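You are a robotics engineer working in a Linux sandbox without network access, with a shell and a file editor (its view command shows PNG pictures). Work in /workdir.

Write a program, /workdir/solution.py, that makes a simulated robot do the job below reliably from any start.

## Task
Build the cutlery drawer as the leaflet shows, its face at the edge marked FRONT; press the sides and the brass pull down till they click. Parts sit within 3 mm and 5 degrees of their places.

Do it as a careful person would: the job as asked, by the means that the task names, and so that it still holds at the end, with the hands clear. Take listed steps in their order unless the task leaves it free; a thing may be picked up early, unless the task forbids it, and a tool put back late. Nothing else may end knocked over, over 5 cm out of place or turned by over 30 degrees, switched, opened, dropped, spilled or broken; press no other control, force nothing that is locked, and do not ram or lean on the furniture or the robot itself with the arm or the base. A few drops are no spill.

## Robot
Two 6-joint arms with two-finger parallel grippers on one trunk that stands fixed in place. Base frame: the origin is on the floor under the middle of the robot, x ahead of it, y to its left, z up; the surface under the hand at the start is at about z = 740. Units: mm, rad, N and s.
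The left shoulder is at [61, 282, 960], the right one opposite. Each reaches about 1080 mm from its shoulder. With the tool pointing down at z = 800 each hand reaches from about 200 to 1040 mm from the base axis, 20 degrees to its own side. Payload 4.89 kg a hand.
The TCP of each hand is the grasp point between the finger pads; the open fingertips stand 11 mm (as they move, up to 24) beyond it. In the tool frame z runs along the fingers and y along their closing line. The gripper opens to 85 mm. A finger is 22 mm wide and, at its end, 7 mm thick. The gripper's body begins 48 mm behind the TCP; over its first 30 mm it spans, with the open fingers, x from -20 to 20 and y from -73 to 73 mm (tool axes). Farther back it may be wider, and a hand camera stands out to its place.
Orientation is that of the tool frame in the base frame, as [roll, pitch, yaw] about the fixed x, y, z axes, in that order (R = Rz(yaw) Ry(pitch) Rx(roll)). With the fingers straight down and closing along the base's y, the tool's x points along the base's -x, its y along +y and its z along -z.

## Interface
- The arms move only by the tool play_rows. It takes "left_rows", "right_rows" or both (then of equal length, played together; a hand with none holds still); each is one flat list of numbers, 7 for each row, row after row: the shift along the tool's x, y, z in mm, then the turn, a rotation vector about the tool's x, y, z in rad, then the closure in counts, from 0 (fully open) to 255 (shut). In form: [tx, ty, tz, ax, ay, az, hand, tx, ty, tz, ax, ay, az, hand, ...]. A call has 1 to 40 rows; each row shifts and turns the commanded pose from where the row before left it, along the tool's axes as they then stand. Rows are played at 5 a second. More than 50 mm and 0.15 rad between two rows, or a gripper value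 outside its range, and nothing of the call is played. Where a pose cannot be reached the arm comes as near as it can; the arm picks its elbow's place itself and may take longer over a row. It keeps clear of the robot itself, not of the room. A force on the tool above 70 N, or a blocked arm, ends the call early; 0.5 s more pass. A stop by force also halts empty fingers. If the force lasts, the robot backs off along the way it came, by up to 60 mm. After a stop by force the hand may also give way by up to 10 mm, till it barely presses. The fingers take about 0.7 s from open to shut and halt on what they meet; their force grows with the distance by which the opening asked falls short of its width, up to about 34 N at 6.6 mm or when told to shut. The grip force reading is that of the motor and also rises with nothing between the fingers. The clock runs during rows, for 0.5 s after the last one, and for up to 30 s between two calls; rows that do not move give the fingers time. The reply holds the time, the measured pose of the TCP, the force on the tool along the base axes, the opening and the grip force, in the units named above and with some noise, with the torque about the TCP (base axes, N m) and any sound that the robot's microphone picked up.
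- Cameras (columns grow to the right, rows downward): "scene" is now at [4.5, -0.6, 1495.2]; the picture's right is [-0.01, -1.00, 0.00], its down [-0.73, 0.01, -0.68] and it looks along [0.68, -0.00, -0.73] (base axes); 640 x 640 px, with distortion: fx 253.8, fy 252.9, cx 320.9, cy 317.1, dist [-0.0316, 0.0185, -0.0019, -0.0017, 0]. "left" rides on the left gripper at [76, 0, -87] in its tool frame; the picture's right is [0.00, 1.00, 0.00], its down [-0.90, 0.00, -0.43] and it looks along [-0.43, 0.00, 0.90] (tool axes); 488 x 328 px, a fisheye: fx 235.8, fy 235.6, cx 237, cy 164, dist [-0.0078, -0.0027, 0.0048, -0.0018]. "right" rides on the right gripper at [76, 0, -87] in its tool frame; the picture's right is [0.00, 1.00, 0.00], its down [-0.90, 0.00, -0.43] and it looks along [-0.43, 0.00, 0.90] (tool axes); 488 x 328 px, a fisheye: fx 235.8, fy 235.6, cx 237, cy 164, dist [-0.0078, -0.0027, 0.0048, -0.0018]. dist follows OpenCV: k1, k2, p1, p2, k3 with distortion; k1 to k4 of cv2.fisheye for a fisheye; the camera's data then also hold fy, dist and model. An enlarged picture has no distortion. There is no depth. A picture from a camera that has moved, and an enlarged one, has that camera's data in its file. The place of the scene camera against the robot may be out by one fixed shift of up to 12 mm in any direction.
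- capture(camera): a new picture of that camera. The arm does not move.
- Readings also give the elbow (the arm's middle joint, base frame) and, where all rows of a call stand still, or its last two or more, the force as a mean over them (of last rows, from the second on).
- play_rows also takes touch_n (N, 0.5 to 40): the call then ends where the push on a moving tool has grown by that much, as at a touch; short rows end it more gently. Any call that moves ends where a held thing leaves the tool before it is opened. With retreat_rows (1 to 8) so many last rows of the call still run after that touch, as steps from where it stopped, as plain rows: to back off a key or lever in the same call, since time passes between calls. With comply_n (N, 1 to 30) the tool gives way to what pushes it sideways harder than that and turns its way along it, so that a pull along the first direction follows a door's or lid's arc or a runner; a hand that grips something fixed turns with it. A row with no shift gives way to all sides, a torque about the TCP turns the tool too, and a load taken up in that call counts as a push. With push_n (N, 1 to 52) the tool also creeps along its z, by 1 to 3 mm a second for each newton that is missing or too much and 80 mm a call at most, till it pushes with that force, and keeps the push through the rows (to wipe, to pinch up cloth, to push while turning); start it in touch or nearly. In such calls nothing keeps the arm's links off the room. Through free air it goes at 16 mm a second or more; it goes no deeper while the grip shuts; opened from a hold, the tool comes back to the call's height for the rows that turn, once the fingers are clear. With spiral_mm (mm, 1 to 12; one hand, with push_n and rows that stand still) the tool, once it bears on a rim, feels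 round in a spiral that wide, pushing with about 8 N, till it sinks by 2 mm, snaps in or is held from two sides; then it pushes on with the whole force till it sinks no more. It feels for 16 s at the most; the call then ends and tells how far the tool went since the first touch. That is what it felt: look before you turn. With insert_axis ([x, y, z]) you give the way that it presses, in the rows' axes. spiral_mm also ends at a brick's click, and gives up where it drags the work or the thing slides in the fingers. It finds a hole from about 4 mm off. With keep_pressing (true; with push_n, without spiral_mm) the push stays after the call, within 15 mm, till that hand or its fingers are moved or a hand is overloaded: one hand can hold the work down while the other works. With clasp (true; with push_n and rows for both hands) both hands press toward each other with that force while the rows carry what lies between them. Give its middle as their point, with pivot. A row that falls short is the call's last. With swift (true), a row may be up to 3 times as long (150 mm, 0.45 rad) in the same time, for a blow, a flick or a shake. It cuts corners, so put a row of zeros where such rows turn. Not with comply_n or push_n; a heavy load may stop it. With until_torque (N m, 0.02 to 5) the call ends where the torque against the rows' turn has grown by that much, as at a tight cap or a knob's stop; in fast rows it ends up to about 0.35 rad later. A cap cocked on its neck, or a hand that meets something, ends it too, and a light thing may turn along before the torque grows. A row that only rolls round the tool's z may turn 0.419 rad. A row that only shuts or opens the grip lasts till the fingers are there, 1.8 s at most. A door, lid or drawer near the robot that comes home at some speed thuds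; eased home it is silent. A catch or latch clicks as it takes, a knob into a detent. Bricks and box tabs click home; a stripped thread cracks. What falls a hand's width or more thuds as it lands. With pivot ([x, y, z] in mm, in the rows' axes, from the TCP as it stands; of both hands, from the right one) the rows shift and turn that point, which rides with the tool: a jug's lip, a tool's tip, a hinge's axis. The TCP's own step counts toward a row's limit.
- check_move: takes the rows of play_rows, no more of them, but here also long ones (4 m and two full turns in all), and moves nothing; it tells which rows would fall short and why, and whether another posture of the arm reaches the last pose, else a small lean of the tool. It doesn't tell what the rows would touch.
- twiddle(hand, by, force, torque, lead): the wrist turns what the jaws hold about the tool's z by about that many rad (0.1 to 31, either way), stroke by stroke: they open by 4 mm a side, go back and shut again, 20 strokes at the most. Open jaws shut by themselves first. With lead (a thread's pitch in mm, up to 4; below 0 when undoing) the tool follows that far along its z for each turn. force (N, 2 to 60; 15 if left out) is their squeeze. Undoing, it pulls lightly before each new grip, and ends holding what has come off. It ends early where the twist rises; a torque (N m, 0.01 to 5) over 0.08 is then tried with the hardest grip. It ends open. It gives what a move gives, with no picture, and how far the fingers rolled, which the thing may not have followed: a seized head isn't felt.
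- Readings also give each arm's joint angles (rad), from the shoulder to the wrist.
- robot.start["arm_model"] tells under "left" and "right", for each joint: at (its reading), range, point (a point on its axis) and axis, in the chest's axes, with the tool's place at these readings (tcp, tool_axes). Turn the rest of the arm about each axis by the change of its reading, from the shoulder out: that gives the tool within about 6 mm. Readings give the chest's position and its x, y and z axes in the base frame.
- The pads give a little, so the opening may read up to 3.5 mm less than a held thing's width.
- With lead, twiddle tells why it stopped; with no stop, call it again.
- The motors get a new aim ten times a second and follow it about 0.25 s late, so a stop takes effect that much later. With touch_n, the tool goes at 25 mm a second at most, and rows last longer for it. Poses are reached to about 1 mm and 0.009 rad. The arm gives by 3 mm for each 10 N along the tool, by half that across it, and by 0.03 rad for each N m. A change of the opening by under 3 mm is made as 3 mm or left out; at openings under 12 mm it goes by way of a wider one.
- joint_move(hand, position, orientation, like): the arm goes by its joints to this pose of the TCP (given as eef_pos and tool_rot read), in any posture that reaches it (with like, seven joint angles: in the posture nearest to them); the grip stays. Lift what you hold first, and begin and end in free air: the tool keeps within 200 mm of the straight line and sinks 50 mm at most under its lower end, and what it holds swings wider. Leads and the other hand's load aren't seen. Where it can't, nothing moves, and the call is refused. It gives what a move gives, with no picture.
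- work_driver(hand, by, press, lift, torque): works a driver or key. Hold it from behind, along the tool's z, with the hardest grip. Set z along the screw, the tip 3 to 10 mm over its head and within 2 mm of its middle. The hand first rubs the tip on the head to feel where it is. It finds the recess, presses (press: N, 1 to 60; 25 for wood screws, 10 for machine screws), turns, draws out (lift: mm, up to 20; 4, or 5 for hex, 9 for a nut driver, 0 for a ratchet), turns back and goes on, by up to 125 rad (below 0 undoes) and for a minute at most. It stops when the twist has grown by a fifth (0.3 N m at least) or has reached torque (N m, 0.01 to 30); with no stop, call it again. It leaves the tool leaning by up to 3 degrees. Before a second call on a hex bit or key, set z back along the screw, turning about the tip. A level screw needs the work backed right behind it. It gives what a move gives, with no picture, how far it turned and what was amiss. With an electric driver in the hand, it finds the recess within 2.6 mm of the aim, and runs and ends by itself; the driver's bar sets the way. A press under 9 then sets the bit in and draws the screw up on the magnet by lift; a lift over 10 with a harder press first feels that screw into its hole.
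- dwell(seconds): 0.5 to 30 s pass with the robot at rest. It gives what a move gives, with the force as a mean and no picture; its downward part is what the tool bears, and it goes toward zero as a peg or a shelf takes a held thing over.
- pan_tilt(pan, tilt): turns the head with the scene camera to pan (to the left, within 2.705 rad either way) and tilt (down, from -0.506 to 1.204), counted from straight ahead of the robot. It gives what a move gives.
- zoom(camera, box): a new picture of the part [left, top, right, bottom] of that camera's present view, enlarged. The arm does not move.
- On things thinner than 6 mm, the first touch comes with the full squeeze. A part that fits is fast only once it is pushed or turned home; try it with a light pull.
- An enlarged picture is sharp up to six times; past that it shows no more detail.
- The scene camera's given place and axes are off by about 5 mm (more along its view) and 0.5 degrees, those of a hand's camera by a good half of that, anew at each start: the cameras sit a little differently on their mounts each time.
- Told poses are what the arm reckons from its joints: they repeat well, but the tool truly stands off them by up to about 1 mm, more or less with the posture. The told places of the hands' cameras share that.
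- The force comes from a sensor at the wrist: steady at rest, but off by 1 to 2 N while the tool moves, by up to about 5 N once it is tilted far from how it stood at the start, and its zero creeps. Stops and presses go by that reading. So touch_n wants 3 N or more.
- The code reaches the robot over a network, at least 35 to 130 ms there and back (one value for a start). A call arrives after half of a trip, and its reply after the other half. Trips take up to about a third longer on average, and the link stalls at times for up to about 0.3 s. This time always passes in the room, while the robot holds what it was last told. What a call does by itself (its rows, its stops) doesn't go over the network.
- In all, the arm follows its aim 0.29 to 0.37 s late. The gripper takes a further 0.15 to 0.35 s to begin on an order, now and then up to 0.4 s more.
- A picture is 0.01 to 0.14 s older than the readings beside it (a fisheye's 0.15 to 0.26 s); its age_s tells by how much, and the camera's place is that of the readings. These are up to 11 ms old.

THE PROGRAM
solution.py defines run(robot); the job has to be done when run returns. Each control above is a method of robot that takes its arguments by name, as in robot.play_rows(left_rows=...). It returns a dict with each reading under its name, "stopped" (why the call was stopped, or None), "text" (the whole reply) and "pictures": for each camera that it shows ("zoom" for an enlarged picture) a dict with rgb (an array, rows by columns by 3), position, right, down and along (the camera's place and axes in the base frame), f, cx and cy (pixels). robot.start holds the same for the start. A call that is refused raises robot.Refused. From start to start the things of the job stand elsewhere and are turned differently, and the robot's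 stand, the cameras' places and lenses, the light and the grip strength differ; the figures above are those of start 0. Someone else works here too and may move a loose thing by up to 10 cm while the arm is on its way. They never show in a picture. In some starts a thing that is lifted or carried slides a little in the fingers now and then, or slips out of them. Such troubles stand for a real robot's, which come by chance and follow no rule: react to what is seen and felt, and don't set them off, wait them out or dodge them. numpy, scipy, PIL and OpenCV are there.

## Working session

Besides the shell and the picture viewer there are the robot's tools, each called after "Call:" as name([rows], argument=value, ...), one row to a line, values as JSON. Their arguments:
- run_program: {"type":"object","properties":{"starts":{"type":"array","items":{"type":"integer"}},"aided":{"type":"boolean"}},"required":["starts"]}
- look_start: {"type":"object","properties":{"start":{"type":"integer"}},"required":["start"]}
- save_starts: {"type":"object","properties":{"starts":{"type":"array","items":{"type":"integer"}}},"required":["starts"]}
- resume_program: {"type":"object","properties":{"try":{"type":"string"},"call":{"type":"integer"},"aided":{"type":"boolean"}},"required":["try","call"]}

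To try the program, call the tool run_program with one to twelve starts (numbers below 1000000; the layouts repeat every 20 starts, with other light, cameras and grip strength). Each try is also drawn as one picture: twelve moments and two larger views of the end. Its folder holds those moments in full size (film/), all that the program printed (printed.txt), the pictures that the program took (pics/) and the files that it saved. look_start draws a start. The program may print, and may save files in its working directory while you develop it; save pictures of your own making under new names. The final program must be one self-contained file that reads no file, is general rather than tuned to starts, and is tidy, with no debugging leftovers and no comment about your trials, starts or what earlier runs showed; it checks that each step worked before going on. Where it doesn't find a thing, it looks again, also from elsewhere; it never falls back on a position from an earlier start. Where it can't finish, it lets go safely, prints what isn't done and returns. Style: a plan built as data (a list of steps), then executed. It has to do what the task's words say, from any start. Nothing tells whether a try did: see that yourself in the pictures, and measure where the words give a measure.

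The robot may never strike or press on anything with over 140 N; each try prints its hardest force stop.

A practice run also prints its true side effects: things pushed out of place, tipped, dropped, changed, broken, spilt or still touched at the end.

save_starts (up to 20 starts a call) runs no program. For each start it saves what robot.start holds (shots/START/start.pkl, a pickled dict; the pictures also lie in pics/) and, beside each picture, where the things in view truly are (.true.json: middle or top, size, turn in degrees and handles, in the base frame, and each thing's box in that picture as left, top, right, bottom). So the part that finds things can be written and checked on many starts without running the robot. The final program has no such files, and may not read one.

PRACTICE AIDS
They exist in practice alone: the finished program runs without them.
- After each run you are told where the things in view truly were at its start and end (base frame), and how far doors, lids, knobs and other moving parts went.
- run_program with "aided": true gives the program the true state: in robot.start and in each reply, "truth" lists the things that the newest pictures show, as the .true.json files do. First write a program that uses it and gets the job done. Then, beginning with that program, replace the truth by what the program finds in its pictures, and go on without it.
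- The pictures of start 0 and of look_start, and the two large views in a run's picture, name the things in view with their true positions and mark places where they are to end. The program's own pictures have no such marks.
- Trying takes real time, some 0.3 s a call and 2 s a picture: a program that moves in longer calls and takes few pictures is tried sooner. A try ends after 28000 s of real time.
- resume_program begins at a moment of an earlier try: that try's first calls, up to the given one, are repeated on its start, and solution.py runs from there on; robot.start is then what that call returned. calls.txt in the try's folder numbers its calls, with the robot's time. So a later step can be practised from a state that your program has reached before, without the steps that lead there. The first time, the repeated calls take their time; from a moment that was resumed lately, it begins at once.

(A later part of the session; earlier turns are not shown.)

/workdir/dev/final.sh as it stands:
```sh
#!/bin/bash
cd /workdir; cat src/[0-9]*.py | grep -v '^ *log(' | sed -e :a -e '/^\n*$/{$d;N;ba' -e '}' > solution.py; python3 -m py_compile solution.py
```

Call:
run_program(starts=[284,249,264,235,281], aided=true)

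```text
start 284: the program ran to its end; ended at 1221 s after 627 calls; force stops 0; side effects: none; picture: runs/053_start284/film.png
truly, at the start (base frame, mm): drawer bottom middle [834.0, -102.0, 746.0], turned -92.0 degrees; inner front middle [775.0, -445.0, 784.0], turned -90.0 degrees; drawer back middle [820.0, -445.0, 784.0], turned -90.0 degrees; cross divider middle [864.0, -257.0, 762.0], turned -4.0 degrees; long divider middle [865.0, 160.0, 772.0], turned 0.0 degrees; long divider middle [865.0, 198.0, 772.0], turned 0.0 degrees; long divider middle [865.0, 236.0, 772.0], turned 0.0 degrees; short divider middle [819.0, 274.0, 772.0], turned 0.0 degrees; short divider middle [911.0, 274.0, 772.0], turned 0.0 degrees; drawer face middle [936.0, -435.0, 787.0], turned 93.0 degrees; top till middle [1025.0, -521.0, 751.0], turned -87.0 degrees; left drawer side middle [865.0, 119.0, 779.0], turned -90.0 degrees; right drawer side middle [865.0, 75.0, 779.0], turned -90.0 degrees; edge pull middle [873.0, 357.0, 748.0], turned 84.0 degrees
truly, at the end (base frame, mm): drawer bottom middle [747.0, -108.0, 746.0], turned -98.0 degrees; inner front middle [626.0, -91.0, 786.0], turned -98.0 degrees; drawer back middle [869.0, -125.0, 786.0], turned -98.0 degrees; cross divider middle [805.0, -117.0, 774.0], turned -98.0 degrees; long divider middle [723.0, -46.0, 774.0], turned -8.0 degrees; long divider middle [715.0, -104.0, 774.0], turned -8.0 degrees; long divider middle [707.0, -162.0, 774.0], turned -8.0 degrees; short divider middle [832.0, -160.0, 774.0], turned -8.0 degrees; short divider middle [842.0, -82.0, 774.0], turned -8.0 degrees; drawer face middle [615.0, -89.0, 790.0], turned -98.0 degrees; top till middle [834.0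, -121.0, 808.0], turned -99.0 degrees; left drawer side middle [765.0, 14.0, 782.0], turned -98.0 degrees; right drawer side middle [730.0, -230.0, 782.0], turned -98.0 degrees; edge pull middle [594.0, -86.0, 829.0], turned -98.0 degrees
Setback: the right side slipped out of the left hand.
Setback: the till slipped out of the right hand.

start 249: the program ran to its end; ended at 917 s after 538 calls; force stops 0; side effects: none; picture: runs/053_start249/film.png
truly, at the start (base frame, mm): drawer bottom middle [689.0, 104.0, 746.0], turned -94.0 degrees; inner front middle [625.0, -245.0, 784.0], turned -90.0 degrees; drawer back middle [670.0, -245.0, 784.0], turned -90.0 degrees; cross divider middle [692.0, 50.0, 774.0], turned 167.0 degrees; long divider middle [715.0, 360.0, 772.0], turned 0.0 degrees; long divider middle [715.0, 398.0, 772.0], turned 0.0 degrees; long divider middle [715.0, 436.0, 772.0], turned 0.0 degrees; short divider middle [669.0, 474.0, 772.0], turned 0.0 degrees; short divider middle [761.0, 474.0, 772.0], turned 0.0 degrees; drawer face middle [732.0, -245.0, 797.0], turned -90.0 degrees; top till middle [891.0, -259.0, 751.0], turned -109.0 degrees; left drawer side middle [715.0, 319.0, 779.0], turned -90.0 degrees; right drawer side middle [715.0, 275.0, 779.0], turned -90.0 degrees; edge pull middle [1008.0, 349.0, 748.0], turned 148.0 degrees
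truly, at the end (base frame, mm): drawer bottom middle [657.0, 83.0, 746.0], turned -94.0 degrees; inner front middle [534.0, 91.0, 786.0], turned -94.0 degrees; drawer back middle [781.0, 75.0, 786.0], turned -94.0 degrees; cross divider middle [716.0, 80.0, 774.0], turned -94.0 degrees; long divider middle [629.0, 143.0, 774.0], turned -4.0 degrees; long divider middle [626.0, 85.0, 774.0], turned -4.0 degrees; long divider middle [621.0, 27.0, 774.0], turned -4.0 degrees; short divider middle [751.0, 116.0, 774.0], turned -4.0 degrees; short divider middle [746.0, 39.0, 774.0], turned -4.0 degrees; drawer face middle [524.0, 92.0, 790.0], turned -94.0 degrees; top till middle [746.0, 78.0, 808.0], turned -94.0 degrees; left drawer side middle [666.0, 206.0, 782.0], turned -94.0 degrees; right drawer side middle [649.0, -40.0, 782.0], turned -94.0 degrees; edge pull middle [504.0, 93.0, 830.0], turned -94.0 degrees
Setback: the long divider isn't where it was.

start 264: the program ran to its end; ended at 1436 s after 668 calls; force stops 0; side effects: none; picture: runs/053_start264/film.png
truly, at the start (base frame, mm): drawer bottom middle [834.0, -102.0, 746.0], turned -92.0 degrees; inner front middle [775.0, -445.0, 784.0], turned -90.0 degrees; drawer back middle [820.0, -445.0, 784.0], turned -90.0 degrees; cross divider middle [864.0, -257.0, 762.0], turned -4.0 degrees; long divider middle [865.0, 160.0, 772.0], turned 0.0 degrees; long divider middle [865.0, 198.0, 772.0], turned 0.0 degrees; long divider middle [865.0, 236.0, 772.0], turned 0.0 degrees; short divider middle [819.0, 274.0, 772.0], turned 0.0 degrees; short divider middle [911.0, 274.0, 772.0], turned 0.0 degrees; drawer face middle [936.0, -435.0, 787.0], turned 93.0 degrees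; top till middle [1025.0, -521.0, 751.0], turned -87.0 degrees; left drawer side middle [865.0, 119.0, 779.0], turned -90.0 degrees; right drawer side middle [865.0, 75.0, 779.0], turned -90.0 degrees; edge pull middle [873.0, 358.0, 748.0], turned 84.0 degrees
truly, at the end (base frame, mm): drawer bottom middle [749.0, -119.0, 746.0], turned -97.0 degrees; inner front middle [627.0, -104.0, 786.0], turned -97.0 degrees; drawer back middle [872.0, -133.0, 786.0], turned -97.0 degrees; cross divider middle [807.0, -126.0, 775.0], turned -97.0 degrees; long divider middle [724.0, -58.0, 774.0], turned -7.0 degrees; long divider middle [718.0, -116.0, 774.0], turned -7.0 degrees; long divider middle [710.0, -173.0, 774.0], turned -7.0 degrees; short divider middle [844.0, -91.0, 774.0], turned -7.0 degrees; short divider middle [835.0, -168.0, 774.0], turned -7.0 degrees; drawer face middle [617.0, -103.0, 790.0], turned -97.0 degrees; top till middle [837.0, -130.0, 808.0], turned -96.0 degrees; left drawer side middle [764.0, 3.0, 782.0], turned -97.0 degrees; right drawer side middle [734.0, -241.0, 782.0], turned -97.0 degrees; edge pull middle [596.0, -100.0, 829.0], turned -97.0 degrees
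Setback: the short divider slipped out of the left hand.
Setback: no hand can take the short divider to its seat.
Setback: no hand can take the short divider to its seat.

start 235: the program ran to its end; ended at 800 s after 510 calls; force stops 0; side effects: none; picture: runs/053_start235/film.png
truly, at the start (base frame, mm): drawer bottom middle [783.0, -29.0, 746.0], turned -100.0 degrees; inner front middle [725.0, -345.0, 784.0], turned -90.0 degrees; drawer back middle [770.0, -345.0, 784.0], turned -90.0 degrees; cross divider middle [617.0, -324.0, 762.0], turned -93.0 degrees; long divider middle [815.0, 260.0, 772.0], turned 0.0 degrees; long divider middle [815.0, 298.0, 772.0], turned 0.0 degrees; long divider middle [815.0, 336.0, 772.0], turned 0.0 degrees; short divider middle [769.0, 374.0, 772.0], turned 0.0 degrees; short divider middle [861.0, 374.0, 772.0], turned 0.0 degrees; drawer face middle [832.0, -345.0, 797.0], turned -90.0 degrees; top till middle [986.0, -425.0, 751.0], turned 53.0 degrees; left drawer side middle [815.0, 219.0, 779.0], turned -90.0 degrees; right drawer side middle [815.0, 175.0, 779.0], turned -90.0 degrees; edge pull middle [635.0, 302.0, 748.0], turned -104.0 degrees
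truly, at the end (base frame, mm): drawer bottom middle [730.0, -12.0, 746.0], turned -100.0 degrees; inner front middle [609.0, 9.0, 786.0], turned -100.0 degrees; drawer back middle [852.0, -33.0, 786.0], turned -100.0 degrees; cross divider middle [787.0, -22.0, 775.0], turned -100.0 degrees; long divider middle [708.0, 51.0, 774.0], turned -10.0 degrees; long divider middle [698.0, -6.0, 774.0], turned -10.0 degrees; long divider middle [688.0, -63.0, 774.0], turned -10.0 degrees; short divider middle [827.0, 11.0, 774.0], turned -10.0 degrees; short divider middle [813.0, -66.0, 774.0], turned -10.0 degrees; drawer face middle [599.0, 11.0, 790.0], turned -100.0 degrees; top till middle [816.0, -27.0, 808.0], turned 80.0 degrees; left drawer side middle [751.0, 109.0, 782.0], turned -100.0 degrees; right drawer side middle [709.0, -133.0, 782.0], turned -100.0 degrees; edge pull middle [578.0, 15.0, 830.0], turned -100.0 degrees

start 281: the program ran to its end; ended at 1047 s after 601 calls; force stops 0; side effects: none; picture: runs/053_start281/film.png
truly, at the start (base frame, mm): drawer bottom middle [852.0, 54.0, 746.0], turned 90.0 degrees; inner front middle [775.0, -245.0, 784.0], turned -90.0 degrees; drawer back middle [820.0, -245.0, 784.0], turned -90.0 degrees; cross divider middle [660.0, -167.0, 762.0], turned -74.0 degrees; long divider middle [865.0, 360.0, 772.0], turned 0.0 degrees; long divider middle [865.0, 398.0, 772.0], turned 0.0 degrees; long divider middle [865.0, 436.0, 772.0], turned 0.0 degrees; short divider middle [819.0, 474.0, 772.0], turned 0.0 degrees; short divider middle [911.0, 474.0, 772.0], turned 0.0 degrees; drawer face middle [882.0, -245.0, 797.0], turned -90.0 degrees; top till middle [1107.0, -232.0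, 751.0], turned 157.0 degrees; left drawer side middle [865.0, 319.0, 779.0], turned -90.0 degrees; right drawer side middle [865.0, 275.0, 779.0], turned -90.0 degrees; edge pull middle [1070.0, 344.0, 748.0], turned -2.0 degrees
truly, at the end (base frame, mm): drawer bottom middle [741.0, 62.0, 746.0], turned 94.0 degrees; inner front middle [864.0, 71.0, 786.0], turned 94.0 degrees; drawer back middle [618.0, 52.0, 786.0], turned 94.0 degrees; cross divider middle [683.0, 57.0, 774.0], turned 94.0 degrees; long divider middle [778.0, 6.0, 774.0], turned 4.0 degrees; long divider middle [773.0, 64.0, 774.0], turned 4.0 degrees; long divider middle [769.0, 122.0, 774.0], turned 4.0 degrees; short divider middle [654.0, 16.0, 774.0], turned 4.0 degrees; short divider middle [648.0, 93.0, 774.0], turned 4.0 degrees; drawer face middle [874.0, 72.0, 790.0], turned 94.0 degrees; top till middle [653.0, 56.0, 808.0], turned -86.0 degrees; left drawer side middle [750.0, -61.0, 782.0], turned 94.0 degrees; right drawer side middle [732.0, 185.0, 782.0], turned 94.0 degrees; edge pull middle [895.0, 73.0, 829.0], turned 94.0 degrees
Setback: the long divider slipped out of the left hand.
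Setback: the short divider isn't where it was.
```

```bash
cd /workdir; for s in 284 249 264 235 281; do echo == $s; grep -B2 "bottom moved" runs/053_start$s/log.txt | tr '\n' ' '; echo; sed -n '/STEP 14/,/STEP 15/p' runs/053_start$s/log.txt | grep "   off\|drag\|pop" | cut -c1-120; grep "   short" runs/053_start$s/log.txt | awk '$2>3{printf "%s ",$2}'; echo; done; sed -n '/SETBACK the short divider slipped/,/^STEP/p' runs/053_start264/log.txt | cut -c1-170
```

```text
== 284
[299s #97 cpu149] drag bottom       drawer 0.93    bottom moved 0.6 
   off [-0.1  0.6 -0.9 -3.1  2.7 -3.4]
65.3 65.2 
== 249
[108s #51 cpu27] drag bottom       drawer 0.95    bottom moved 0.3 
   off [ 0.2  2.3 -0.3 -1.8 -0.3 -2.2]
[897s #526 cpu131] drag till   
   off [ 0.5 -0.7 -0.4  4.2 -0.8 -0.9]
6.6 
== 264
[210s #75 cpu83] drag bottom       drawer 0.95    bottom moved 0.3 
   off [-0.7  2.2 -0.8 -0.4 -0.9  2.7]
[1415s #657 cpu392] drag till   
   off [ 0.4 -0.2 -0.3  4.4 -1.   7.6]

== 235
[84s #38 cpu41] drag bottom       drawer 0.96    bottom moved 0.3 
   off [ 0.5  3.9 -0.8 -0.5  0.5  2.2]
[781s #499 cpu81] drag till   
   off [ 0.4  1.1 -0.2  2.   0.2  3.6]

== 281
[113s #53 cpu29] drag bottom       drawer 0.95    bottom moved 0.3 
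   off [ 1.5 -2.9 -0.3  1.6 -0.1 -3. ]
[1025s #590 cpu158] drag till   
   off [ 0.5 -0.5 -0.7 -0.5  0.8 -4.3]
64.5 64.7 
SETBACK the short divider slipped out of the left hand
[726s #392 cpu101] get_clear
[726s #392 cpu101] build_in short divider
[726s #392 cpu101] find short divider
[726s #392 cpu101] look_for short divider 
   found [(np.float64(0.01), -49), (np.float64(0.07), -6), (np.float64(0.58), 21)]
   at [889.34  45.56 763.52] up [0.03 0.85 0.53] err [   -6.7     1.3     7.5 -1016.2    30.2    10.8]
   found [(np.float64(0.01), -74), (np.float64(0.02), -6), (np.float64(0.71), 94)]
   at [897.25  44.14 755.37] up [0.02 0.83 0.56] err [   1.2    0.2   -0.6 -976.1   23.8    0.2]
[766s #408 cpu133] park short divider
[766s #408 cpu141] drag short divider   
[810s #415 cpu142] get_clear
[814s #417 cpu142] find short divider
[814s #417 cpu142] look_for short divider 
   found [(np.float64(0.04), -59), (np.float64(0.25), -15), (np.float64(0.73), 101)]
   at [906.07  44.5  755.61] up [0.01 0.84 0.55] err [   0.1    0.5   -0.4 -991.     8.2    2.8]
[818s #423 cpu157] park short divider
[818s #423 cpu163] drag short divider   
[855s #429 cpu164] get_clear
[858s #431 cpu164] find short divider
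[858s #431 cpu164] look_for short divider 
   found [(np.float64(0.12), -32), (np.float64(0.59), 23), (np.float64(0.64), 31)]
   at [837.33 -91.58 778.31] up [-1.   -0.03  0.  ] err [   -5.7    -0.3     4.3    20.4 -1567.9   -23.8]
   found [(np.float64(0.1), -65), (np.float64(0.66), 60), (np.float64(0.7), 80)]
   at [763.39 -61.79 774.94] up [0.01 0.06 1.  ] err [-82.7  20.3   0.9  63.8 -12.4  -5.8]
[889s #441 cpu200] park short divider
[889s #441 cpu205] park short divider
SETBACK no hand can take the short divider to its seat
[889s #441 cpu206] get_clear
[889s #441 cpu206] build_in short divider
[889s #441 cpu206] find short divider
[889s #441 cpu206] look_for short divider 
   found [(np.float64(0.53), 29), (np.float64(0.65), 48), (np.float64(0.69), 53)]
   at [ 688.16 -112.01  778.77] up [-0.3   0.03  0.95] err [-151.2  -38.7    4.8   26.2  300.7    4.1]
   found [(np.float64(0.59), 77), (np.float64(0.64), 85), (np.float64(0.69), 96)]
   at [724.72 -57.03 774.19] up [0.   0.05 1.  ] err [-121.7   20.3    0.2   52.3   -4.1   -2.9]
[938s #449 cpu243] park short divider
[938s #449 cpu248] park short divider
SETBACK no hand can take the short divider to its seat
[938s #449 cpu248] get_clear
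[938s #449 cpu248] get_clear
[971s #451 cpu248] build_in short divider
   drawer 0.67
[976s #454 cpu249] find short divider
[976s #454 cpu249] look_for short divider 
   found [None, (np.float64(0.04), -10), (np.float64(0.62), 33)]
   at [903.49  43.83 757.53] up [-0.01  0.83 -0.55] err [  -2.5   -0.2    1.5 -982.5    4.     4.7]
   found [None, (np.float64(0.07), -14), (np.float64(0.68), 124)]
   at [906.52  44.47 755.36] up [-0.01  0.84 -0.54] err [    0.5     0.5    -0.6 -1005.1     7.5     0.6]
[1005s #466 cpu283] park short divider
[1005s #466 cpu290] drag short divider   
[1046s #472 cpu291] get_clear
[1049s #474 cpu291] find short divider
[1049s #474 cpu291] look_for short divider 
   found [(np.float64(0.11), -32), (np.float64(0.24), -15), (np.float64(0.69), 101)]
   at [906.24  44.58 755.44] up [0.01 0.84 0.55] err [   0.2    0.6   -0.6 -992.1    7.5    2.4]
   found [(np.float64(0.1), -62), (np.float64(0.19), -49), (np.float64(0.69), 190)]
   at [906.31  44.63 755.51] up [0.01 0.84 0.54] err [   0.3    0.6   -0.5 -996.7    8.2    1.2]
[1072s #484 cpu324] park short divider
[1072s #484 cpu330] drag short divider   
[1115s #489 cpu331] get_clear
[1121s #492 cpu331] find short divider
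[1121s #492 cpu331] look_for short divider 
   found [(np.float64(0.01), -64), (np.float64(0.18), -28), (np.float64(0.86), 107)]
   at [916.68  26.74 743.31] up [-0.01  1.    0.01] err [   0.6   -0.3   -0.7 1558.1    0.7   -8.5]
[1128s #497 cpu344] park short divider
[1128s #497 cpu370] hand_over short divider   
[1128s #497 cpu370] pick  short divider
   scores (np.float64(0.76), np.float64(0.76))
   confirm [-0.3  0.  -0.4 -0.   1.   0. ] err [   0.4    0.     0.  1570.8   -3.1   -3.1]
   scores (np.float64(0.7), np.float64(0.6))
   confirm [ 0.1  0.   0.1 -0.   2.  -0. ] err [   0.5   -0.     0.  1570.8   -1.6   -1.6]
   part 0.67 [ 0.2 -0.9  1.  -5.6 -0.   0. ] err [  0.8  -1.    0.2 944.2   2.1  -1.7]
   scores (np.float64(0.78), np.float64(0.78))
   confirm [-1.2 -1.5  1.2  3.5 -0.6  1.4] err [ -0.5  -1.9  -0.3 947.6   0.9  -0.8]
   scores (np.float64(0.74), np.float64(0.65))
   confirm [-0.1 -0.  -0.1 -0.1 15.7 -0.3] err [ -0.5  -1.8  -0.4 947.5  15.5   6.4]
[1204s #529 cpu372] pick  short divider
transfer right 0.017144991188065655
[1204s #529 cpu372] insert right short divider 
   drawer 0.67
   part 0.61 [  0.5  -0.8  -0.9   0.  -15.3  -0.1] err [ -0.3  -1.   -0.1   5.6 -17.    3.8] drawer [ 0.2  1.2 -0.3] err [ 1.3  0.7 -0. ]
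   drawer 0.71
   part 0.62 [-0.  -0.  -0.2 -0.   0.   0. ] err [-0.3 -0.4  0.8  2.6  1.1  4.5] drawer [ 0.2 -0.1  0.8] err [ 1.5  0.5 -0. ]
   rim 63.5 force [ 0.  -0.6 -0.5] [0.1, 0.18, 0.02]
   rim 58 force [-0.3 -0.2 -0.4] [0.05, 0.13, 0.03]
   rim 40.5 force [ 0.3 -0.2 -0.3] [0.07, 0.19, 0.03]
   rim 35 force [0.1 0.  0.2] [0.04, 0.17, 0.03]
   short 0.4 (0, 0)
[1245s #551 cpu376] secure short divider short divider
[1245s #551 cpu376] inspect short divider 
   drawer 0.73
   part 0.76 [ 0.4  0.2  0.4 -2.7  1.7  2.2] err [-0.3 -1.1  0.9 -2.7  1.7  6.7] drawer [-0.2 -0.7  1.4] err [ 1.3 -0.1 -0. ]
   off [ 0.5  0.4  0.4 -2.7  1.7  2.3]
STEP 12 #555 face
```

```bash
cd /workdir && for r in 053_start284 053_start281; do n=$(grep -n "   short 6[45]" runs/$r/log.txt | head -1 | cut -d: -f1); sed -n "$((n-16)),$((n+34))p" runs/$r/log.txt | cut -c1-165; echo; done; for f in runs/04[2378]*/log.txt runs/052*/log.txt; do awk -v f=$f '/\] insert/{t=$5" "$6" "$7} /^   short/{if($2>12)print f,t,$2,$3,$4}' $f; done | cut -c6-
```

```text
   off [-0.2  0.4  0.  -0.5 -1.1 -1.3]
STEP 5 #241 back
[574s #241 cpu189] build_in back
[574s #241 cpu189] pick  back
   scores (np.float64(0.87), np.float64(0.87))
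   confirm [-0.7  1.2  0.   0.   0.  -3.5] err [-0.7  0.9  0.   0.   0.  -4.9]
   scores (np.float64(0.9), np.float64(0.88))
   confirm [ 0.8  0.1  0.  -0.  -0.  -0.1] err [ 0.1  1.   0.  -0.   0.  -5. ]
transfer right 0.08202931127459229
[589s #250 cpu189] insert right back 
   drawer 0.89
   part 0.81 [ 1.   1.3 -0.3 -0.1  3.4 -0.2] err [0.5 1.8 0.1 5.5 3.4 5.1] drawer [-0.5  1.1 -0.3] err [ 0.3  1.7 -0. ]
   drawer 0.90
   part 0.81 [-0.2  0.1 -0.  -0.1  0.8 -0.2] err [ 0.4  0.8 -0.5  5.4  4.2  5. ] drawer [-0.  -0.2 -0.1] err [ 0.3  1.5 -0.1]
   rim 63.5 force [-0.4 -2.7  5.8] [0.51, -0.02, 0.02]
   rim 63.5 force [-0.3 -0.5  5.1] [0.54, -0.11, -0.01]
   short 65.3 (0, 0)
   drawer 0.89
   part 0.82 [-0.1 -0.   0.5  0.  13.1 -0.1] err [0.7 1.4 0.2 3.4 8.2 4.9] drawer [-0.1  0.3  0. ] err [ 0.2  1.8 -0. ]
   drawer 0.89
   part 0.84 [ 0.2  0.2 -0.7  0.   0.6 -0.1] err [ 0.9  1.6 -0.3  3.5 -0.1  4.8] drawer [ 0.2 -0.1 -0.3] err [ 0.4  1.7 -0.1]
   rim 63.5 force [-0.5 -1.3  4.9] [0.52, -0.01, 0.06]
   rim 63.5 force [-0.4  1.5  3.9] [0.49, -0.05, 0.03]
   rim 63.5 force [ 0.7 -0.1  4.2] [0.45, -0.1, 0.0]
   short 65.2 (0, 0)
   drawer 0.89
   part 0.82 [-0.3 -0.3  0.4  0.  14.2 -0.1] err [0.6 1.3 0.4 3.5 9.  4.8] drawer [-0.2 -0.2  0.3] err [ 0.2  1.5 -0.1]
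   drawer 0.89
   part 0.83 [-0.3 -0.1  0.3  0.   0.5 -0. ] err [0.8 1.  0.1 3.5 0.5 4.7] drawer [-0.3  0.   0.1] err [-0.1  1.5 -0. ]
   rim 63.5 force [ 0.5 -0.2 -0.1] [-0.08, -0.06, 0.1]
   rim 58 force [-0.4  0.  -0.5] [-0.02, -0.06, 0.08]
   short 0.1 (0, -1.5)
[648s #290 cpu192] secure back back
[648s #290 cpu192] inspect back 
   drawer 0.90
   part 0.90 [-0.3 -0.5  0.  -0.9 -0.1 -1.5] err [  0.9   0.7   0.   -0.9  -0.1 -10. ] drawer [ 0.4 -0.3 -1. ] err [ 0.2  1.2 -0. ]
   off [-0.5 -0.4  0.1 -0.9 -0.1 -1.6]
STEP 6 #293 cross divider
[649s #293 cpu193] build_in cross divider
[649s #293 cpu193] pick  cross divider
   scores (np.float64(0.87), np.float64(0.87))
   confirm [ 2.6 -0.3  0.  -0.   0.  -6.9] err [ 0.5  0.6  0.5 -0.  -0.   0.6]
   scores (np.float64(0.88), np.float64(0.84))
   confirm [ 0.3 -0.2  0.  -0.   0.   0.3] err [ 0.8  0.4  0.5 -0.  -0.   0.8]
transfer right 0.3559152601885907
[664s #302 cpu193] insert right cross divider 
   drawer 0.89
   part 0.80 [-0.3  1.6 -0.1  0.   0.4 -0.1] err [ 0.8  1.8 -0.6 -3.6  3.4  3.2] drawer [0.4 0.1 0. ] err [ 0.7  1.3 -0. ]
   drawer 0.88
   part 0.78 [ 0.2 -0.8 -0.1  0.1 -0.5 -0.1] err [ 1.3  1.7 -0.8  3.7  1.9  3. ] drawer [ 0.1 -0.3  0.1] err [ 0.8  1.  -0.1]
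   rim 63.5 force [-2.2  0.5  1. ] [0.15, 0.12, 0.29]

STEP 4 #135 inner front
[250s #135 cpu34] build_in inner front
[250s #135 cpu34] pick  inner front
   scores (np.float64(0.88), np.float64(0.88))
   confirm [ 0.5  0.3  0.   0.   0.  -4.2] err [-0.2  0.1  0.   0.   0.  -2.8]
   scores (np.float64(0.9), np.float64(0.88))
   confirm [-0.6 -0.1  0.  -0.  -0.  -0.5] err [-0.8 -0.   0.  -0.   0.  -3.2]
transfer right 4.505462299742666
[274s #147 cpu34] insert right inner front 
   drawer 0.91
   part 0.83 [ 0.5 -0.3 -0.2  0.1 -0.6 -0.2] err [ 0.4 -1.1 -0.3 -3.  -0.6  6.5] drawer [-1.  -1.4 -2.2] err [ 0.1 -1.   0.1]
   drawer 0.91
   part 0.83 [-0.1  0.   0.   0.1  0.4 -0.2] err [ 0.3 -0.8 -0.1 -1.1  0.9 -1.7] drawer [-0.1  0.2  0.1] err [-0.1 -0.8  0.1]
   rim 63.5 force [-0.2  1.4  3.3] [-0.74, -0.14, 0.04]
   rim 63.5 force [ 0.7 -1.3  2.3] [-0.79, -0.16, 0.06]
   rim 63.5 force [0.7 0.2 3.3] [-0.77, -0.18, 0.03]
   short 64.5 (0, 0)
   drawer 0.91
   part 0.81 [ 0.4 -0.2 -0.1  0.1 19.  -0.2] err [ 0.4 -0.7  0.1 -1.  14.9 -0.9] drawer [ 0.6 -0.3  0.4] err [ 0.5 -1.1  0. ]
   drawer 0.92
   part 0.84 [ 0.5  0.4 -0.   0.1 -0.5 -0.2] err [ 1.  -0.6 -0.  -0.9 -2.7 -1.1] drawer [ 0.4  0.8 -0. ] err [ 0.9 -0.3  0. ]
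   rim 63.5 force [0.5 1.6 5.1] [-0.81, -0.13, 0.02]
   rim 63.5 force [ 1.4 -0.9  4.3] [-0.88, -0.14, 0.03]
   rim 63.5 force [-0.1  1.   5. ] [-0.87, -0.05, -0.01]
   short 64.7 (0, 0)
   drawer 0.91
   part 0.83 [-0.4 -0.4  0.1  0.1 16.1 -0.2] err [ 0.9 -1.1 -0.7 -0.8 13.4 -1.4] drawer [-0.1 -0.6  0.3] err [ 0.8 -0.9  0.1]
   drawer 0.91
   part 0.83 [-0.3  0.5 -0.1  0.1  1.6 -0.2] err [ 0.4 -0.6 -0.7  1.  -0.9 -1.5] drawer [-0.1  0.6  0. ] err [ 0.6 -0.3  0.1]
   rim 63.5 force [-0.8  0.1  0. ] [-0.36, 0.01, 0.13]
   rim 58 force [-0.6 -0.4  0.6] [-0.44, -0.03, 0.08]
   short -0.4 (0, -1.5)
[336s #187 cpu38] secure inner front inner front
[336s #187 cpu38] inspect inner front 
   drawer 0.88
   part 0.90 [ 0.3  0.3 -0.1  0.5 -0.2 -1.1] err [ 0.1 -0.5 -0.1  0.5 -0.2 -0.9] drawer [-0.3 -0.4 -0.1] err [0.5 0.3 0. ]
   off [ 0.2 -0.  -0.1  0.5 -0.2 -0.8]
STEP 5 #190 back
[338s #190 cpu38] build_in back
[338s #190 cpu38] pick  back
   scores (np.float64(0.88), np.float64(0.88))
   confirm [-0.6  1.2  0.   0.   0.  -5.4] err [-1.2  1.   0.  -0.   0.  -3.4]
   scores (np.float64(0.83), np.float64(0.8))
   confirm [ 0.3 -0.4  0.  -0.   0.   0.8] err [-0.9  0.7  0.  -0.   0.  -2.6]
transfer right 3.619596968485917
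[349s #198 cpu38] insert right back 
   drawer 0.89
   part 0.84 [ 1.6  0.4 -0.6 -0.3  0.4  0. ] err [ 1.1  0.3 -0.7  0.2  0.4  0. ] drawer [ 0.1  1.4 -0.2] err [0.6 1.6 0.1]
   drawer 0.90
   part 0.82 [-0.1 -0.1 -0.3 -0.3  2.2 -0. ] err [ 0.9 -0.1 -0.9 -0.1  0.6 -0. ] drawer [ 0.1 -0.5 -0.7] err [0.7 1.2 0.1]
   rim 63.5 force [0.2 0.  0.7] [0.02, -0.03, 0.01]

042_start235/log.txt right back  65.0 (0, 0)
042_start235/log.txt left short divider 37.7 (0, 0)
042_start246/log.txt left long divider 40.8 (0, 0)
042_start246/log.txt left long divider 44.2 (0, 0)
042_start246/log.txt right face  16.4 (0, 0)
042_start246/log.txt right face  16.3 (0, 0)
042_start246/log.txt right face  18.6 (0, -1.5)
042_start246/log.txt right face  16.6 (0, 1.5)
042_start246/log.txt left face  16.7 (0, 0)
042_start246/log.txt left face  17.1 (0, 0)
043_start236/log.txt right inner front 50.5 (0, 0)
043_start239/log.txt left long divider 43.0 (0, 0)
043_start240/log.txt left long divider 42.8 (0, 0)
043_start240/log.txt left long divider 42.1 (0, 0)
043_start245/log.txt right cross divider 64.1 (0, 0)
043_start248/log.txt left long divider 66.4 (0, 0)
043_start248/log.txt left long divider 65.8 (0, 0)
043_start248/log.txt left long divider 66.2 (0, -1.5)
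043_start248/log.txt left long divider 66.1 (0, 1.5)
043_start248/log.txt left long divider 66.1 (2, 0)
043_start248/log.txt left long divider 66.2 (-2, 0)
043_start248/log.txt left long divider 65.9 (0, -2.8)
043_start248/log.txt left long divider 66.0 (0, 2.8)
043_start248/log.txt left long divider 65.6 (0, 0)
043_start248/log.txt left long divider 66.0 (0, 0)
043_start248/log.txt left long divider 66.1 (0, -1.5)
047_start251/log.txt right back  65.3 (0, 0)
047_start251/log.txt right back  65.3 (0, 0)
047_start253/log.txt right face  16.0 (0, 0)
047_start254/log.txt left long divider 18.0 (0, 0)
047_start258/log.txt left short divider 44.3 (0, 0)
048_start266/log.txt right back  63.7 (0, 0)
048_start267/log.txt right back  65.3 (0, 0)
048_start267/log.txt right back  65.2 (0, 0)
052_start273/log.txt right cross divider 63.6 (0, 0)
052_start276/log.txt right back  64.1 (0, 0)
052_start276/log.txt right back  32.5 (0, 0)
052_start276/log.txt right back  68.0 (0, -1.5)
052_start281/log.txt left short divider 12.7 (0, 0)
052_start284/log.txt right back  65.1 (0, 0)
052_start284/log.txt right back  65.2 (0, 0)
052_start284/log.txt left short divider 37.5 (0, 0)
052_start284/log.txt left short divider 34.0 (0, 0)
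```

```bash
cd /workdir && cat src/40_search.py
```

```text
# ---------------------------------------------------------------------------------------------
# The search for a shape whose pose is not known
# ---------------------------------------------------------------------------------------------

RESTING = (6.0, 6.0, 0.7, 0.004, 0.004, 0.06)
LEANING = (8.0, 8.0, 10.0, 0.12, 0.12, 0.08)
FAR_REACHES = (10.0, 5.0, 2.5, 1.2, 0.8)
TIE = 2.0
LOOKALIKES = {"inner front": "back", "back": "inner front",
              "left side": "right side", "right side": "left side"}


class Scan:
    """Rates many poses of a shape at once against one picture.  The rest is the shape's pose
    but for its place on the table and its turn about the upright."""

    def __init__(self, picture, depths, shape, rest):
        self.picture, self.depths, self.rest = picture, depths, rest
        self.random = np.random.default_rng(0)
        self.coloured = picture.colours[shape.colour]
        edges, up = shape.edges, rest[2, :3]
        open_above = ~shape.boxes.grown(-1.2).hide(2000 * up, edges.points + 1.5 * up)
        upper = ((unit(edges.normals) @ up).max(1) > 0.4) & open_above
        self.upper_edges = edges[upper & (np.abs(edges.tangents @ up) < 0.8)].at(rest)
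        self.probes = (edges[self.random.choice(np.flatnonzero(upper), 56)]
                       + edges[self.random.choice(np.flatnonzero(~upper), 32)])
        self.weights = np.r_[np.ones(56), np.full(32, 0.6)]

    def guesses(self, region):
        """Poses that lay one of the shape's upper edges on an edge of the right colour."""
        picture = self.picture
        pixels, across, _ = picture.ridges
        columns, rows = pixels.T
        patches = cv2.erode(np.uint8(self.coloured), np.ones((3, 3), np.uint8))
        tops = picture.on_level(pixels, self.upper_edges.points[:, 2].max())
        wanted = ((cv2.dilate(patches, np.ones((7, 7), np.uint8))[rows, columns] > 0)
                  & (np.linalg.norm(tops - picture.eye, axis=1) < self.depths[rows, columns])
                  & within(region, tops))
        count = min(4 * wanted.sum(), 3000)
        if count < 100:
            return np.zeros((0, 4, 4))
        chosen = self.random.choice(np.flatnonzero(wanted), count)
        edges = self.upper_edges[self.random.integers(len(self.upper_edges.points), size=count)]
        pixels, along = pixels[chosen], across[chosen] @ [[0, 1], [-1, 0]]
        first = picture.on_level(pixels, edges.points[:, 2:])
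        planes = np.cross(picture.rays(pixels), picture.rays(pixels + along)).T
        ways = edges.tangents.T
        cosines = -planes[2] * ways[2] / (np.hypot(*planes[:2]) * np.hypot(*ways[:2]))
        yaws = (np.arctan2(*planes[1::-1]) - np.arctan2(*ways[1::-1])
                + np.arccos(np.clip(cosines, -1, 1)) * self.random.choice((-1, 1), count))
        turns = Rotation.from_rotvec(yaws[:, None] * Z).as_matrix()
        poses = np.tile(self.rest, (count, 1, 1))
        poses[:, :3, :3] = turns @ self.rest[:3, :3]
        poses[:, :2, 3] = (first - (turns @ edges.points[..., None])[..., 0])[:, :2]
        return poses[np.argsort(-self.rate(poses, 6.0, slice(0, 72, 4)))[:400]]

    def rate(self, poses, tolerance, which=slice(None)):
        """How well each pose agrees with the picture's edges and colours, from 0 to 1."""
        picture, probes, weights = self.picture, self.probes[which], self.weights[which]
        turns, places = poses[:, :3, :3].transpose(0, 2, 1), poses[:, None, :3, 3]
        eyes = ((picture.eye - places) @ poses[:, :3, :3])[:, 0]
        planes = probes.normals @ probes.points[..., None]
        facing = ((probes.normals @ eyes.T).T > planes.T).any(1)
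        points = probes.points @ turns + places
        pixels = picture.project(points)
        along = picture.project(points + probes.tangents @ turns) - pixels
        inner = picture.project((probes.points - 2 * unit(probes.normals).sum(1)) @ turns + places)
        shown = picture.shows(pixels) & picture.shows(inner)
        at, inside = (tuple(np.moveaxis(np.rint(p[..., ::-1]).astype(int) * shown[..., None], 2, 0))
                      for p in (pixels, inner))
        shown &= np.linalg.norm(points - picture.eye, axis=2) < self.depths[at]
        direction = np.rint(np.arctan2(along[..., 0], -along[..., 1]) * 8 / np.pi).astype(int) % 8
        misses = picture.ridges[2][(direction, *at)] / (4 + 4 * tolerance * picture.scale(places))
        values = np.maximum(1 - 0.7 * misses, 0.3) * (0.2 + 0.8 * self.coloured[inside])
        return (np.where(shown, values, 0.35) * facing) @ weights / (facing @ weights + 1e-6)


def climb(scans, poses, spread, tries=32):
    """Improve each pose by trying smaller and smaller random changes."""
    random = scans[0].random
    for size in (1.0, 0.6, 0.4, 0.2):
        changes = random.normal(size=(len(poses), tries, 6)) * size * np.array(spread)
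        changes *= random.random(changes.shape) < 0.6
        changes[:, 0] = 0
        trials = np.repeat(poses, tries, 0)
        turns = Rotation.from_rotvec(changes[..., 3:].reshape(-1, 3)).as_matrix()
        trials[:, :3, :3] = turns @ trials[:, :3, :3]
        trials[:, :3, 3] += changes[..., :3].reshape(-1, 3)
        rates = np.mean([scan.rate(trials, 1 + 5 * size) for scan in scans], 0).reshape(-1, tries)
        poses = trials[np.arange(len(poses)) * tries + rates.argmax(1)]
    return poses, rates.max(1)


def distinct(poses, rates, count, apart):
    """The best rated poses that differ from each other."""
    marks = np.concatenate([poses[:, :3, 3], 40 * poses[:, :3, :3].reshape(-1, 9)], 1)
    rates, chosen = rates.copy(), []
    while len(chosen) < count and rates.max(initial=0) > 0:
        chosen.append(rates.argmax())
        rates[np.linalg.norm(marks - marks[chosen[-1]], axis=1) < apart] = 0
    return poses[chosen]


def best_rated(poses, pictures, shape, known, count):
    scans = (Scan(picture, picture.depths(known), shape, poses[0]) for picture in pictures)
    return distinct(poses, sum(scan.rate(poses, 3.0) for scan in scans), count, 8)


def tipped(pictures, shape, pose, known):
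    """The likeliest poses that come of tipping the shape about a long edge or about an end."""
    hinges = [(shape.half * (0, y, z), X, 0.6) for y in (-1, 1) for z in (-1, 1)]
    hinges += [(shape.half * (x, 0, 0), unit(np.cross(pose[2, :3], X)), 0.25) for x in (-1, 1)]
    poses = [pose @ shift(*place) @ spin(axis, angle) @ shift(*-place)
             for place, axis, most in hinges for angle in np.linspace(-most, most, 40)]
    return list(best_rated(np.array(poses), pictures, shape, known, 4))


def shifted(pictures, shape, pose, known):
    """The likeliest poses that come of shifting the shape along its length."""
    poses = [way @ shift(side * along) for way in (pose, pose @ HALF_TURN["z"])
             for side in (-1, 1) for along in range(6, 100, 3)]
    crosswise = copy.copy(shape)
    crosswise.edges = shape.edges[np.abs(shape.edges.tangents[:, 0]) < 0.5]
    return list(best_rated(np.array(poses), pictures, crosswise, known, 2))


def has_room(shape, pose, known):
    """Whether the shape keeps out of the known boxes, but for a corner that may have moved one."""
    inside = np.mgrid[-0.9:0.9:9j, -0.4:0.4:2j, -0.7:0.7:3j].reshape(3, -1).T * shape.half
    return shape.boxes.at(pose).gap(known) > -7 or known.contain(carry(pose, inside)).mean() < 0.1


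def floats(shape, pose, known):
    """Whether the shape rests neither on the known boxes nor on the table or a rack."""
    boxes = shape.boxes.at(pose)
    return boxes.lowest() > TABLE + 30 and boxes.gap(known) > 3


def candidates(pictures, shape, rests, spread, known, region, count):
    """The likeliest poses of the shape in a region of the table."""
    found, ratings = [np.zeros((0, 4, 4))], [np.zeros(0)]
    for picture in pictures:
        depths = picture.depths(known)
        for rest in rests:
            scan = Scan(picture, depths, shape, rest)
            poses = scan.guesses(region)
            rates = scan.rate(poses, 5.0)
            poses = distinct(poses, rates * (rates > 0.42), 8, 12)
            if len(poses):
                poses, rates = climb([scan], poses, spread)
                found.append(poses)
                ratings.append(rates * (rates > 0.42) * within(region, poses[:, :3, 3])
                               * [has_room(shape, pose, known) for pose in poses])
    return distinct(np.concatenate(found), np.concatenate(ratings), count, 8)


def agreed(pictures, shape, poses, known, count):
    """The poses that agree best with all of the pictures, once they are moved to suit them.
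    Only the first poses and those that agree best as they are get moved."""
    depths, climbed = [picture.depths(known) for picture in pictures], []

    def scans(pose):
        return [Scan(picture, depth, shape, pose) for picture, depth in zip(pictures, depths)]

    def agreement(pose):
        return sum(scan.rate(pose[None], 4.0)[0] for scan in scans(pose))

    for pose in [*poses[:20], *sorted(poses[20:], key=agreement)[-14:]]:
        roughly, _ = climb(scans(pose), pose[None], 1.5 * np.array(LEANING), 64)
        (pose,), (rate,) = climb(scans(pose), roughly, LEANING)
        climbed.append((pose, rate * has_room(shape, pose, known)))
    return distinct(*map(np.array, zip(*climbed)), count, 8) if climbed else []


@dataclass
class Finding:
    """A fitted pose.  The score tells what share of the shape the pictures bear out, the merit
    how much that is in all, and the evidence how much its details speak for it rather than for
    a like one."""
    pose: np.ndarray
    score: float
    merit: float
    evidence: float


def judge(pictures, shape, pose, known):
    borne_out, total, evidence = 0.0, 12.0, 0.0
    for picture in pictures:
        edges, support = Sighting(picture, shape, Estimate(pose, RESTING), known).support()
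        inner = edges.points - 2 * unit(edges.normals).sum(1)
        coloured = picture.at_points(picture.colours[shape.colour], inner)
        weights = (np.where((unit(edges.normals)[..., 2] > 0.4).any(1), 1.0, 0.35)
                   * np.minimum(picture.scale(edges.points), 1) ** 2
                   * (picture.at_points(picture.explained, edges.points) == 0))
        borne_out += weights @ (support * (0.5 + 0.5 * coloured))
        total += weights.sum()
        evidence += (weights * (support - 0.4))[edges.details].sum()
    return Finding(pose, borne_out / total, borne_out - 0.33 * total, evidence)


def likeliest(findings):
    """Of the findings that fit about equally well, the one that explains the most; or None."""
    findings = list(filter(None, findings))
    least = max((finding.score for finding in findings), default=0) - 0.1
    return max((finding for finding in findings if finding.score > least),
               key=lambda finding: finding.merit, default=None)


def refine(pictures, shape, pose, spread, known, reaches=(3.0, 1.5, 0.8), mounts=()):
    estimate = Estimate(pose, spread)
    sightings = [Sighting(picture, shape, estimate, known) for picture in pictures]
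    fit(sightings, [estimate, *mounts], reaches)
    return judge(pictures, shape, estimate.pose, known)


def turned_about(pose):
    """The other poses that give a part the same outline, but for those that turn it upside down."""
    return [pose @ HALF_TURN[axis] for axis in ("z" if pose[2, 2] > 0.9 else "xyz")]


def depth_in_table(shape, pose):
    return max(0, TABLE - shape.boxes.at(pose).lowest())


def identify(name, poses, pictures, spread, known, rivals):
    """The best of the poses at which the pictures show this part rather than one of its rivals."""
    shape, findings = SHAPES[name], []
    for pose in poses:
        fitted = refine(pictures, shape, pose, spread, known)
        if spread is LEANING:
            fits = fitted, refine(pictures, shape, pose, spread, known, FAR_REACHES)
            fitted = likeliest(each for each in fits if not floats(shape, each.pose, known))
        if not fitted:
            continue
        ways = [fitted, *(judge(pictures, shape, way, known) for way in turned_about(fitted.pose))]
        best = max((way for way in ways if way.score > fitted.score - 0.2),
                   key=lambda way: ((way.evidence + way.merit) / 2 + TIE * (way is fitted)
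                                    - 2 * depth_in_table(shape, way.pose)))
        if best is not fitted:
            best = refine(pictures, shape, best.pose, spread, known, (1.5, 0.8))
        others = [judge(pictures, SHAPES[rival], way.pose, known).evidence
                  for rival in rivals for way in ways]
        if has_room(shape, best.pose, known) and best.evidence + TIE > max(others, default=-np.inf):
            findings.append(best)
    return likeliest(findings)
```

```bash
cd /workdir && cp -r src /tmp/src_before_c19 && bash dev/final.sh && wc -l solution.py && awk 'length>100' solution.py | head && python3 dev/unused.py && python3 -m py_compile solution.py && grep -n "open(\|import \|log(\|truth\|pickle" solution.py
```

```text
2827 solution.py
unused def run
7:import copy
8:import itertools
9:from dataclasses import dataclass, replace
10:from functools import cached_property, lru_cache
12:import cv2
13:import numpy as np
14:from scipy.spatial.transform import Rotation
445:        red, green, blue = cv2.split(np.log(self.smooth + 6))
```

```bash
cd /workdir && cp solution.py /tmp/final_c19a.py && sed -n 1,60p solution.py
```

```text
"""Build the cutlery drawer of the leaflet with two arms.

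The parts are found by fitting their edges to the cameras' pictures.  Every grasp and every
way is planned against box models of the parts and of the gripper.  Lengths are in mm, angles
in rad, and a pose is a 4 x 4 matrix in the robot's base frame.
"""
import copy
import itertools
from dataclasses import dataclass, replace
from functools import cached_property, lru_cache

import cv2
import numpy as np
from scipy.spatial.transform import Rotation

HANDS = ("left", "right")


class Setback(Exception):
    """Something did not go as planned; the step may be tried again."""


# ---------------------------------------------------------------------------------------------
# Poses and boxes
# ---------------------------------------------------------------------------------------------

X, Y, Z = np.eye(3)


def unit(v):
    return v / np.maximum(np.linalg.norm(v, axis=-1, keepdims=True), 1e-9)


def make_pose(place=(0, 0, 0), turn=(0, 0, 0)):
    """The pose with this origin and this rotation vector."""
    pose = np.eye(4)
    pose[:3, :3] = cv2.Rodrigues(np.array(turn, float))[0]
    pose[:3, 3] = place
    return pose


def shift(x=0.0, y=0.0, z=0.0):
    pose = np.eye(4)
    pose[:3, 3] = x, y, z
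    return pose


def spin(axis, angle):
    return make_pose(turn=np.asarray(axis) * angle)


def inverse(pose):
    out = np.eye(4)
    out[:3, :3] = pose[:3, :3].T
    out[:3, 3] = -pose[:3, :3].T @ pose[:3, 3]
    return out


def carry(pose, points):
    """Points of a pose's own frame, in the frame that the pose is given in."""
```

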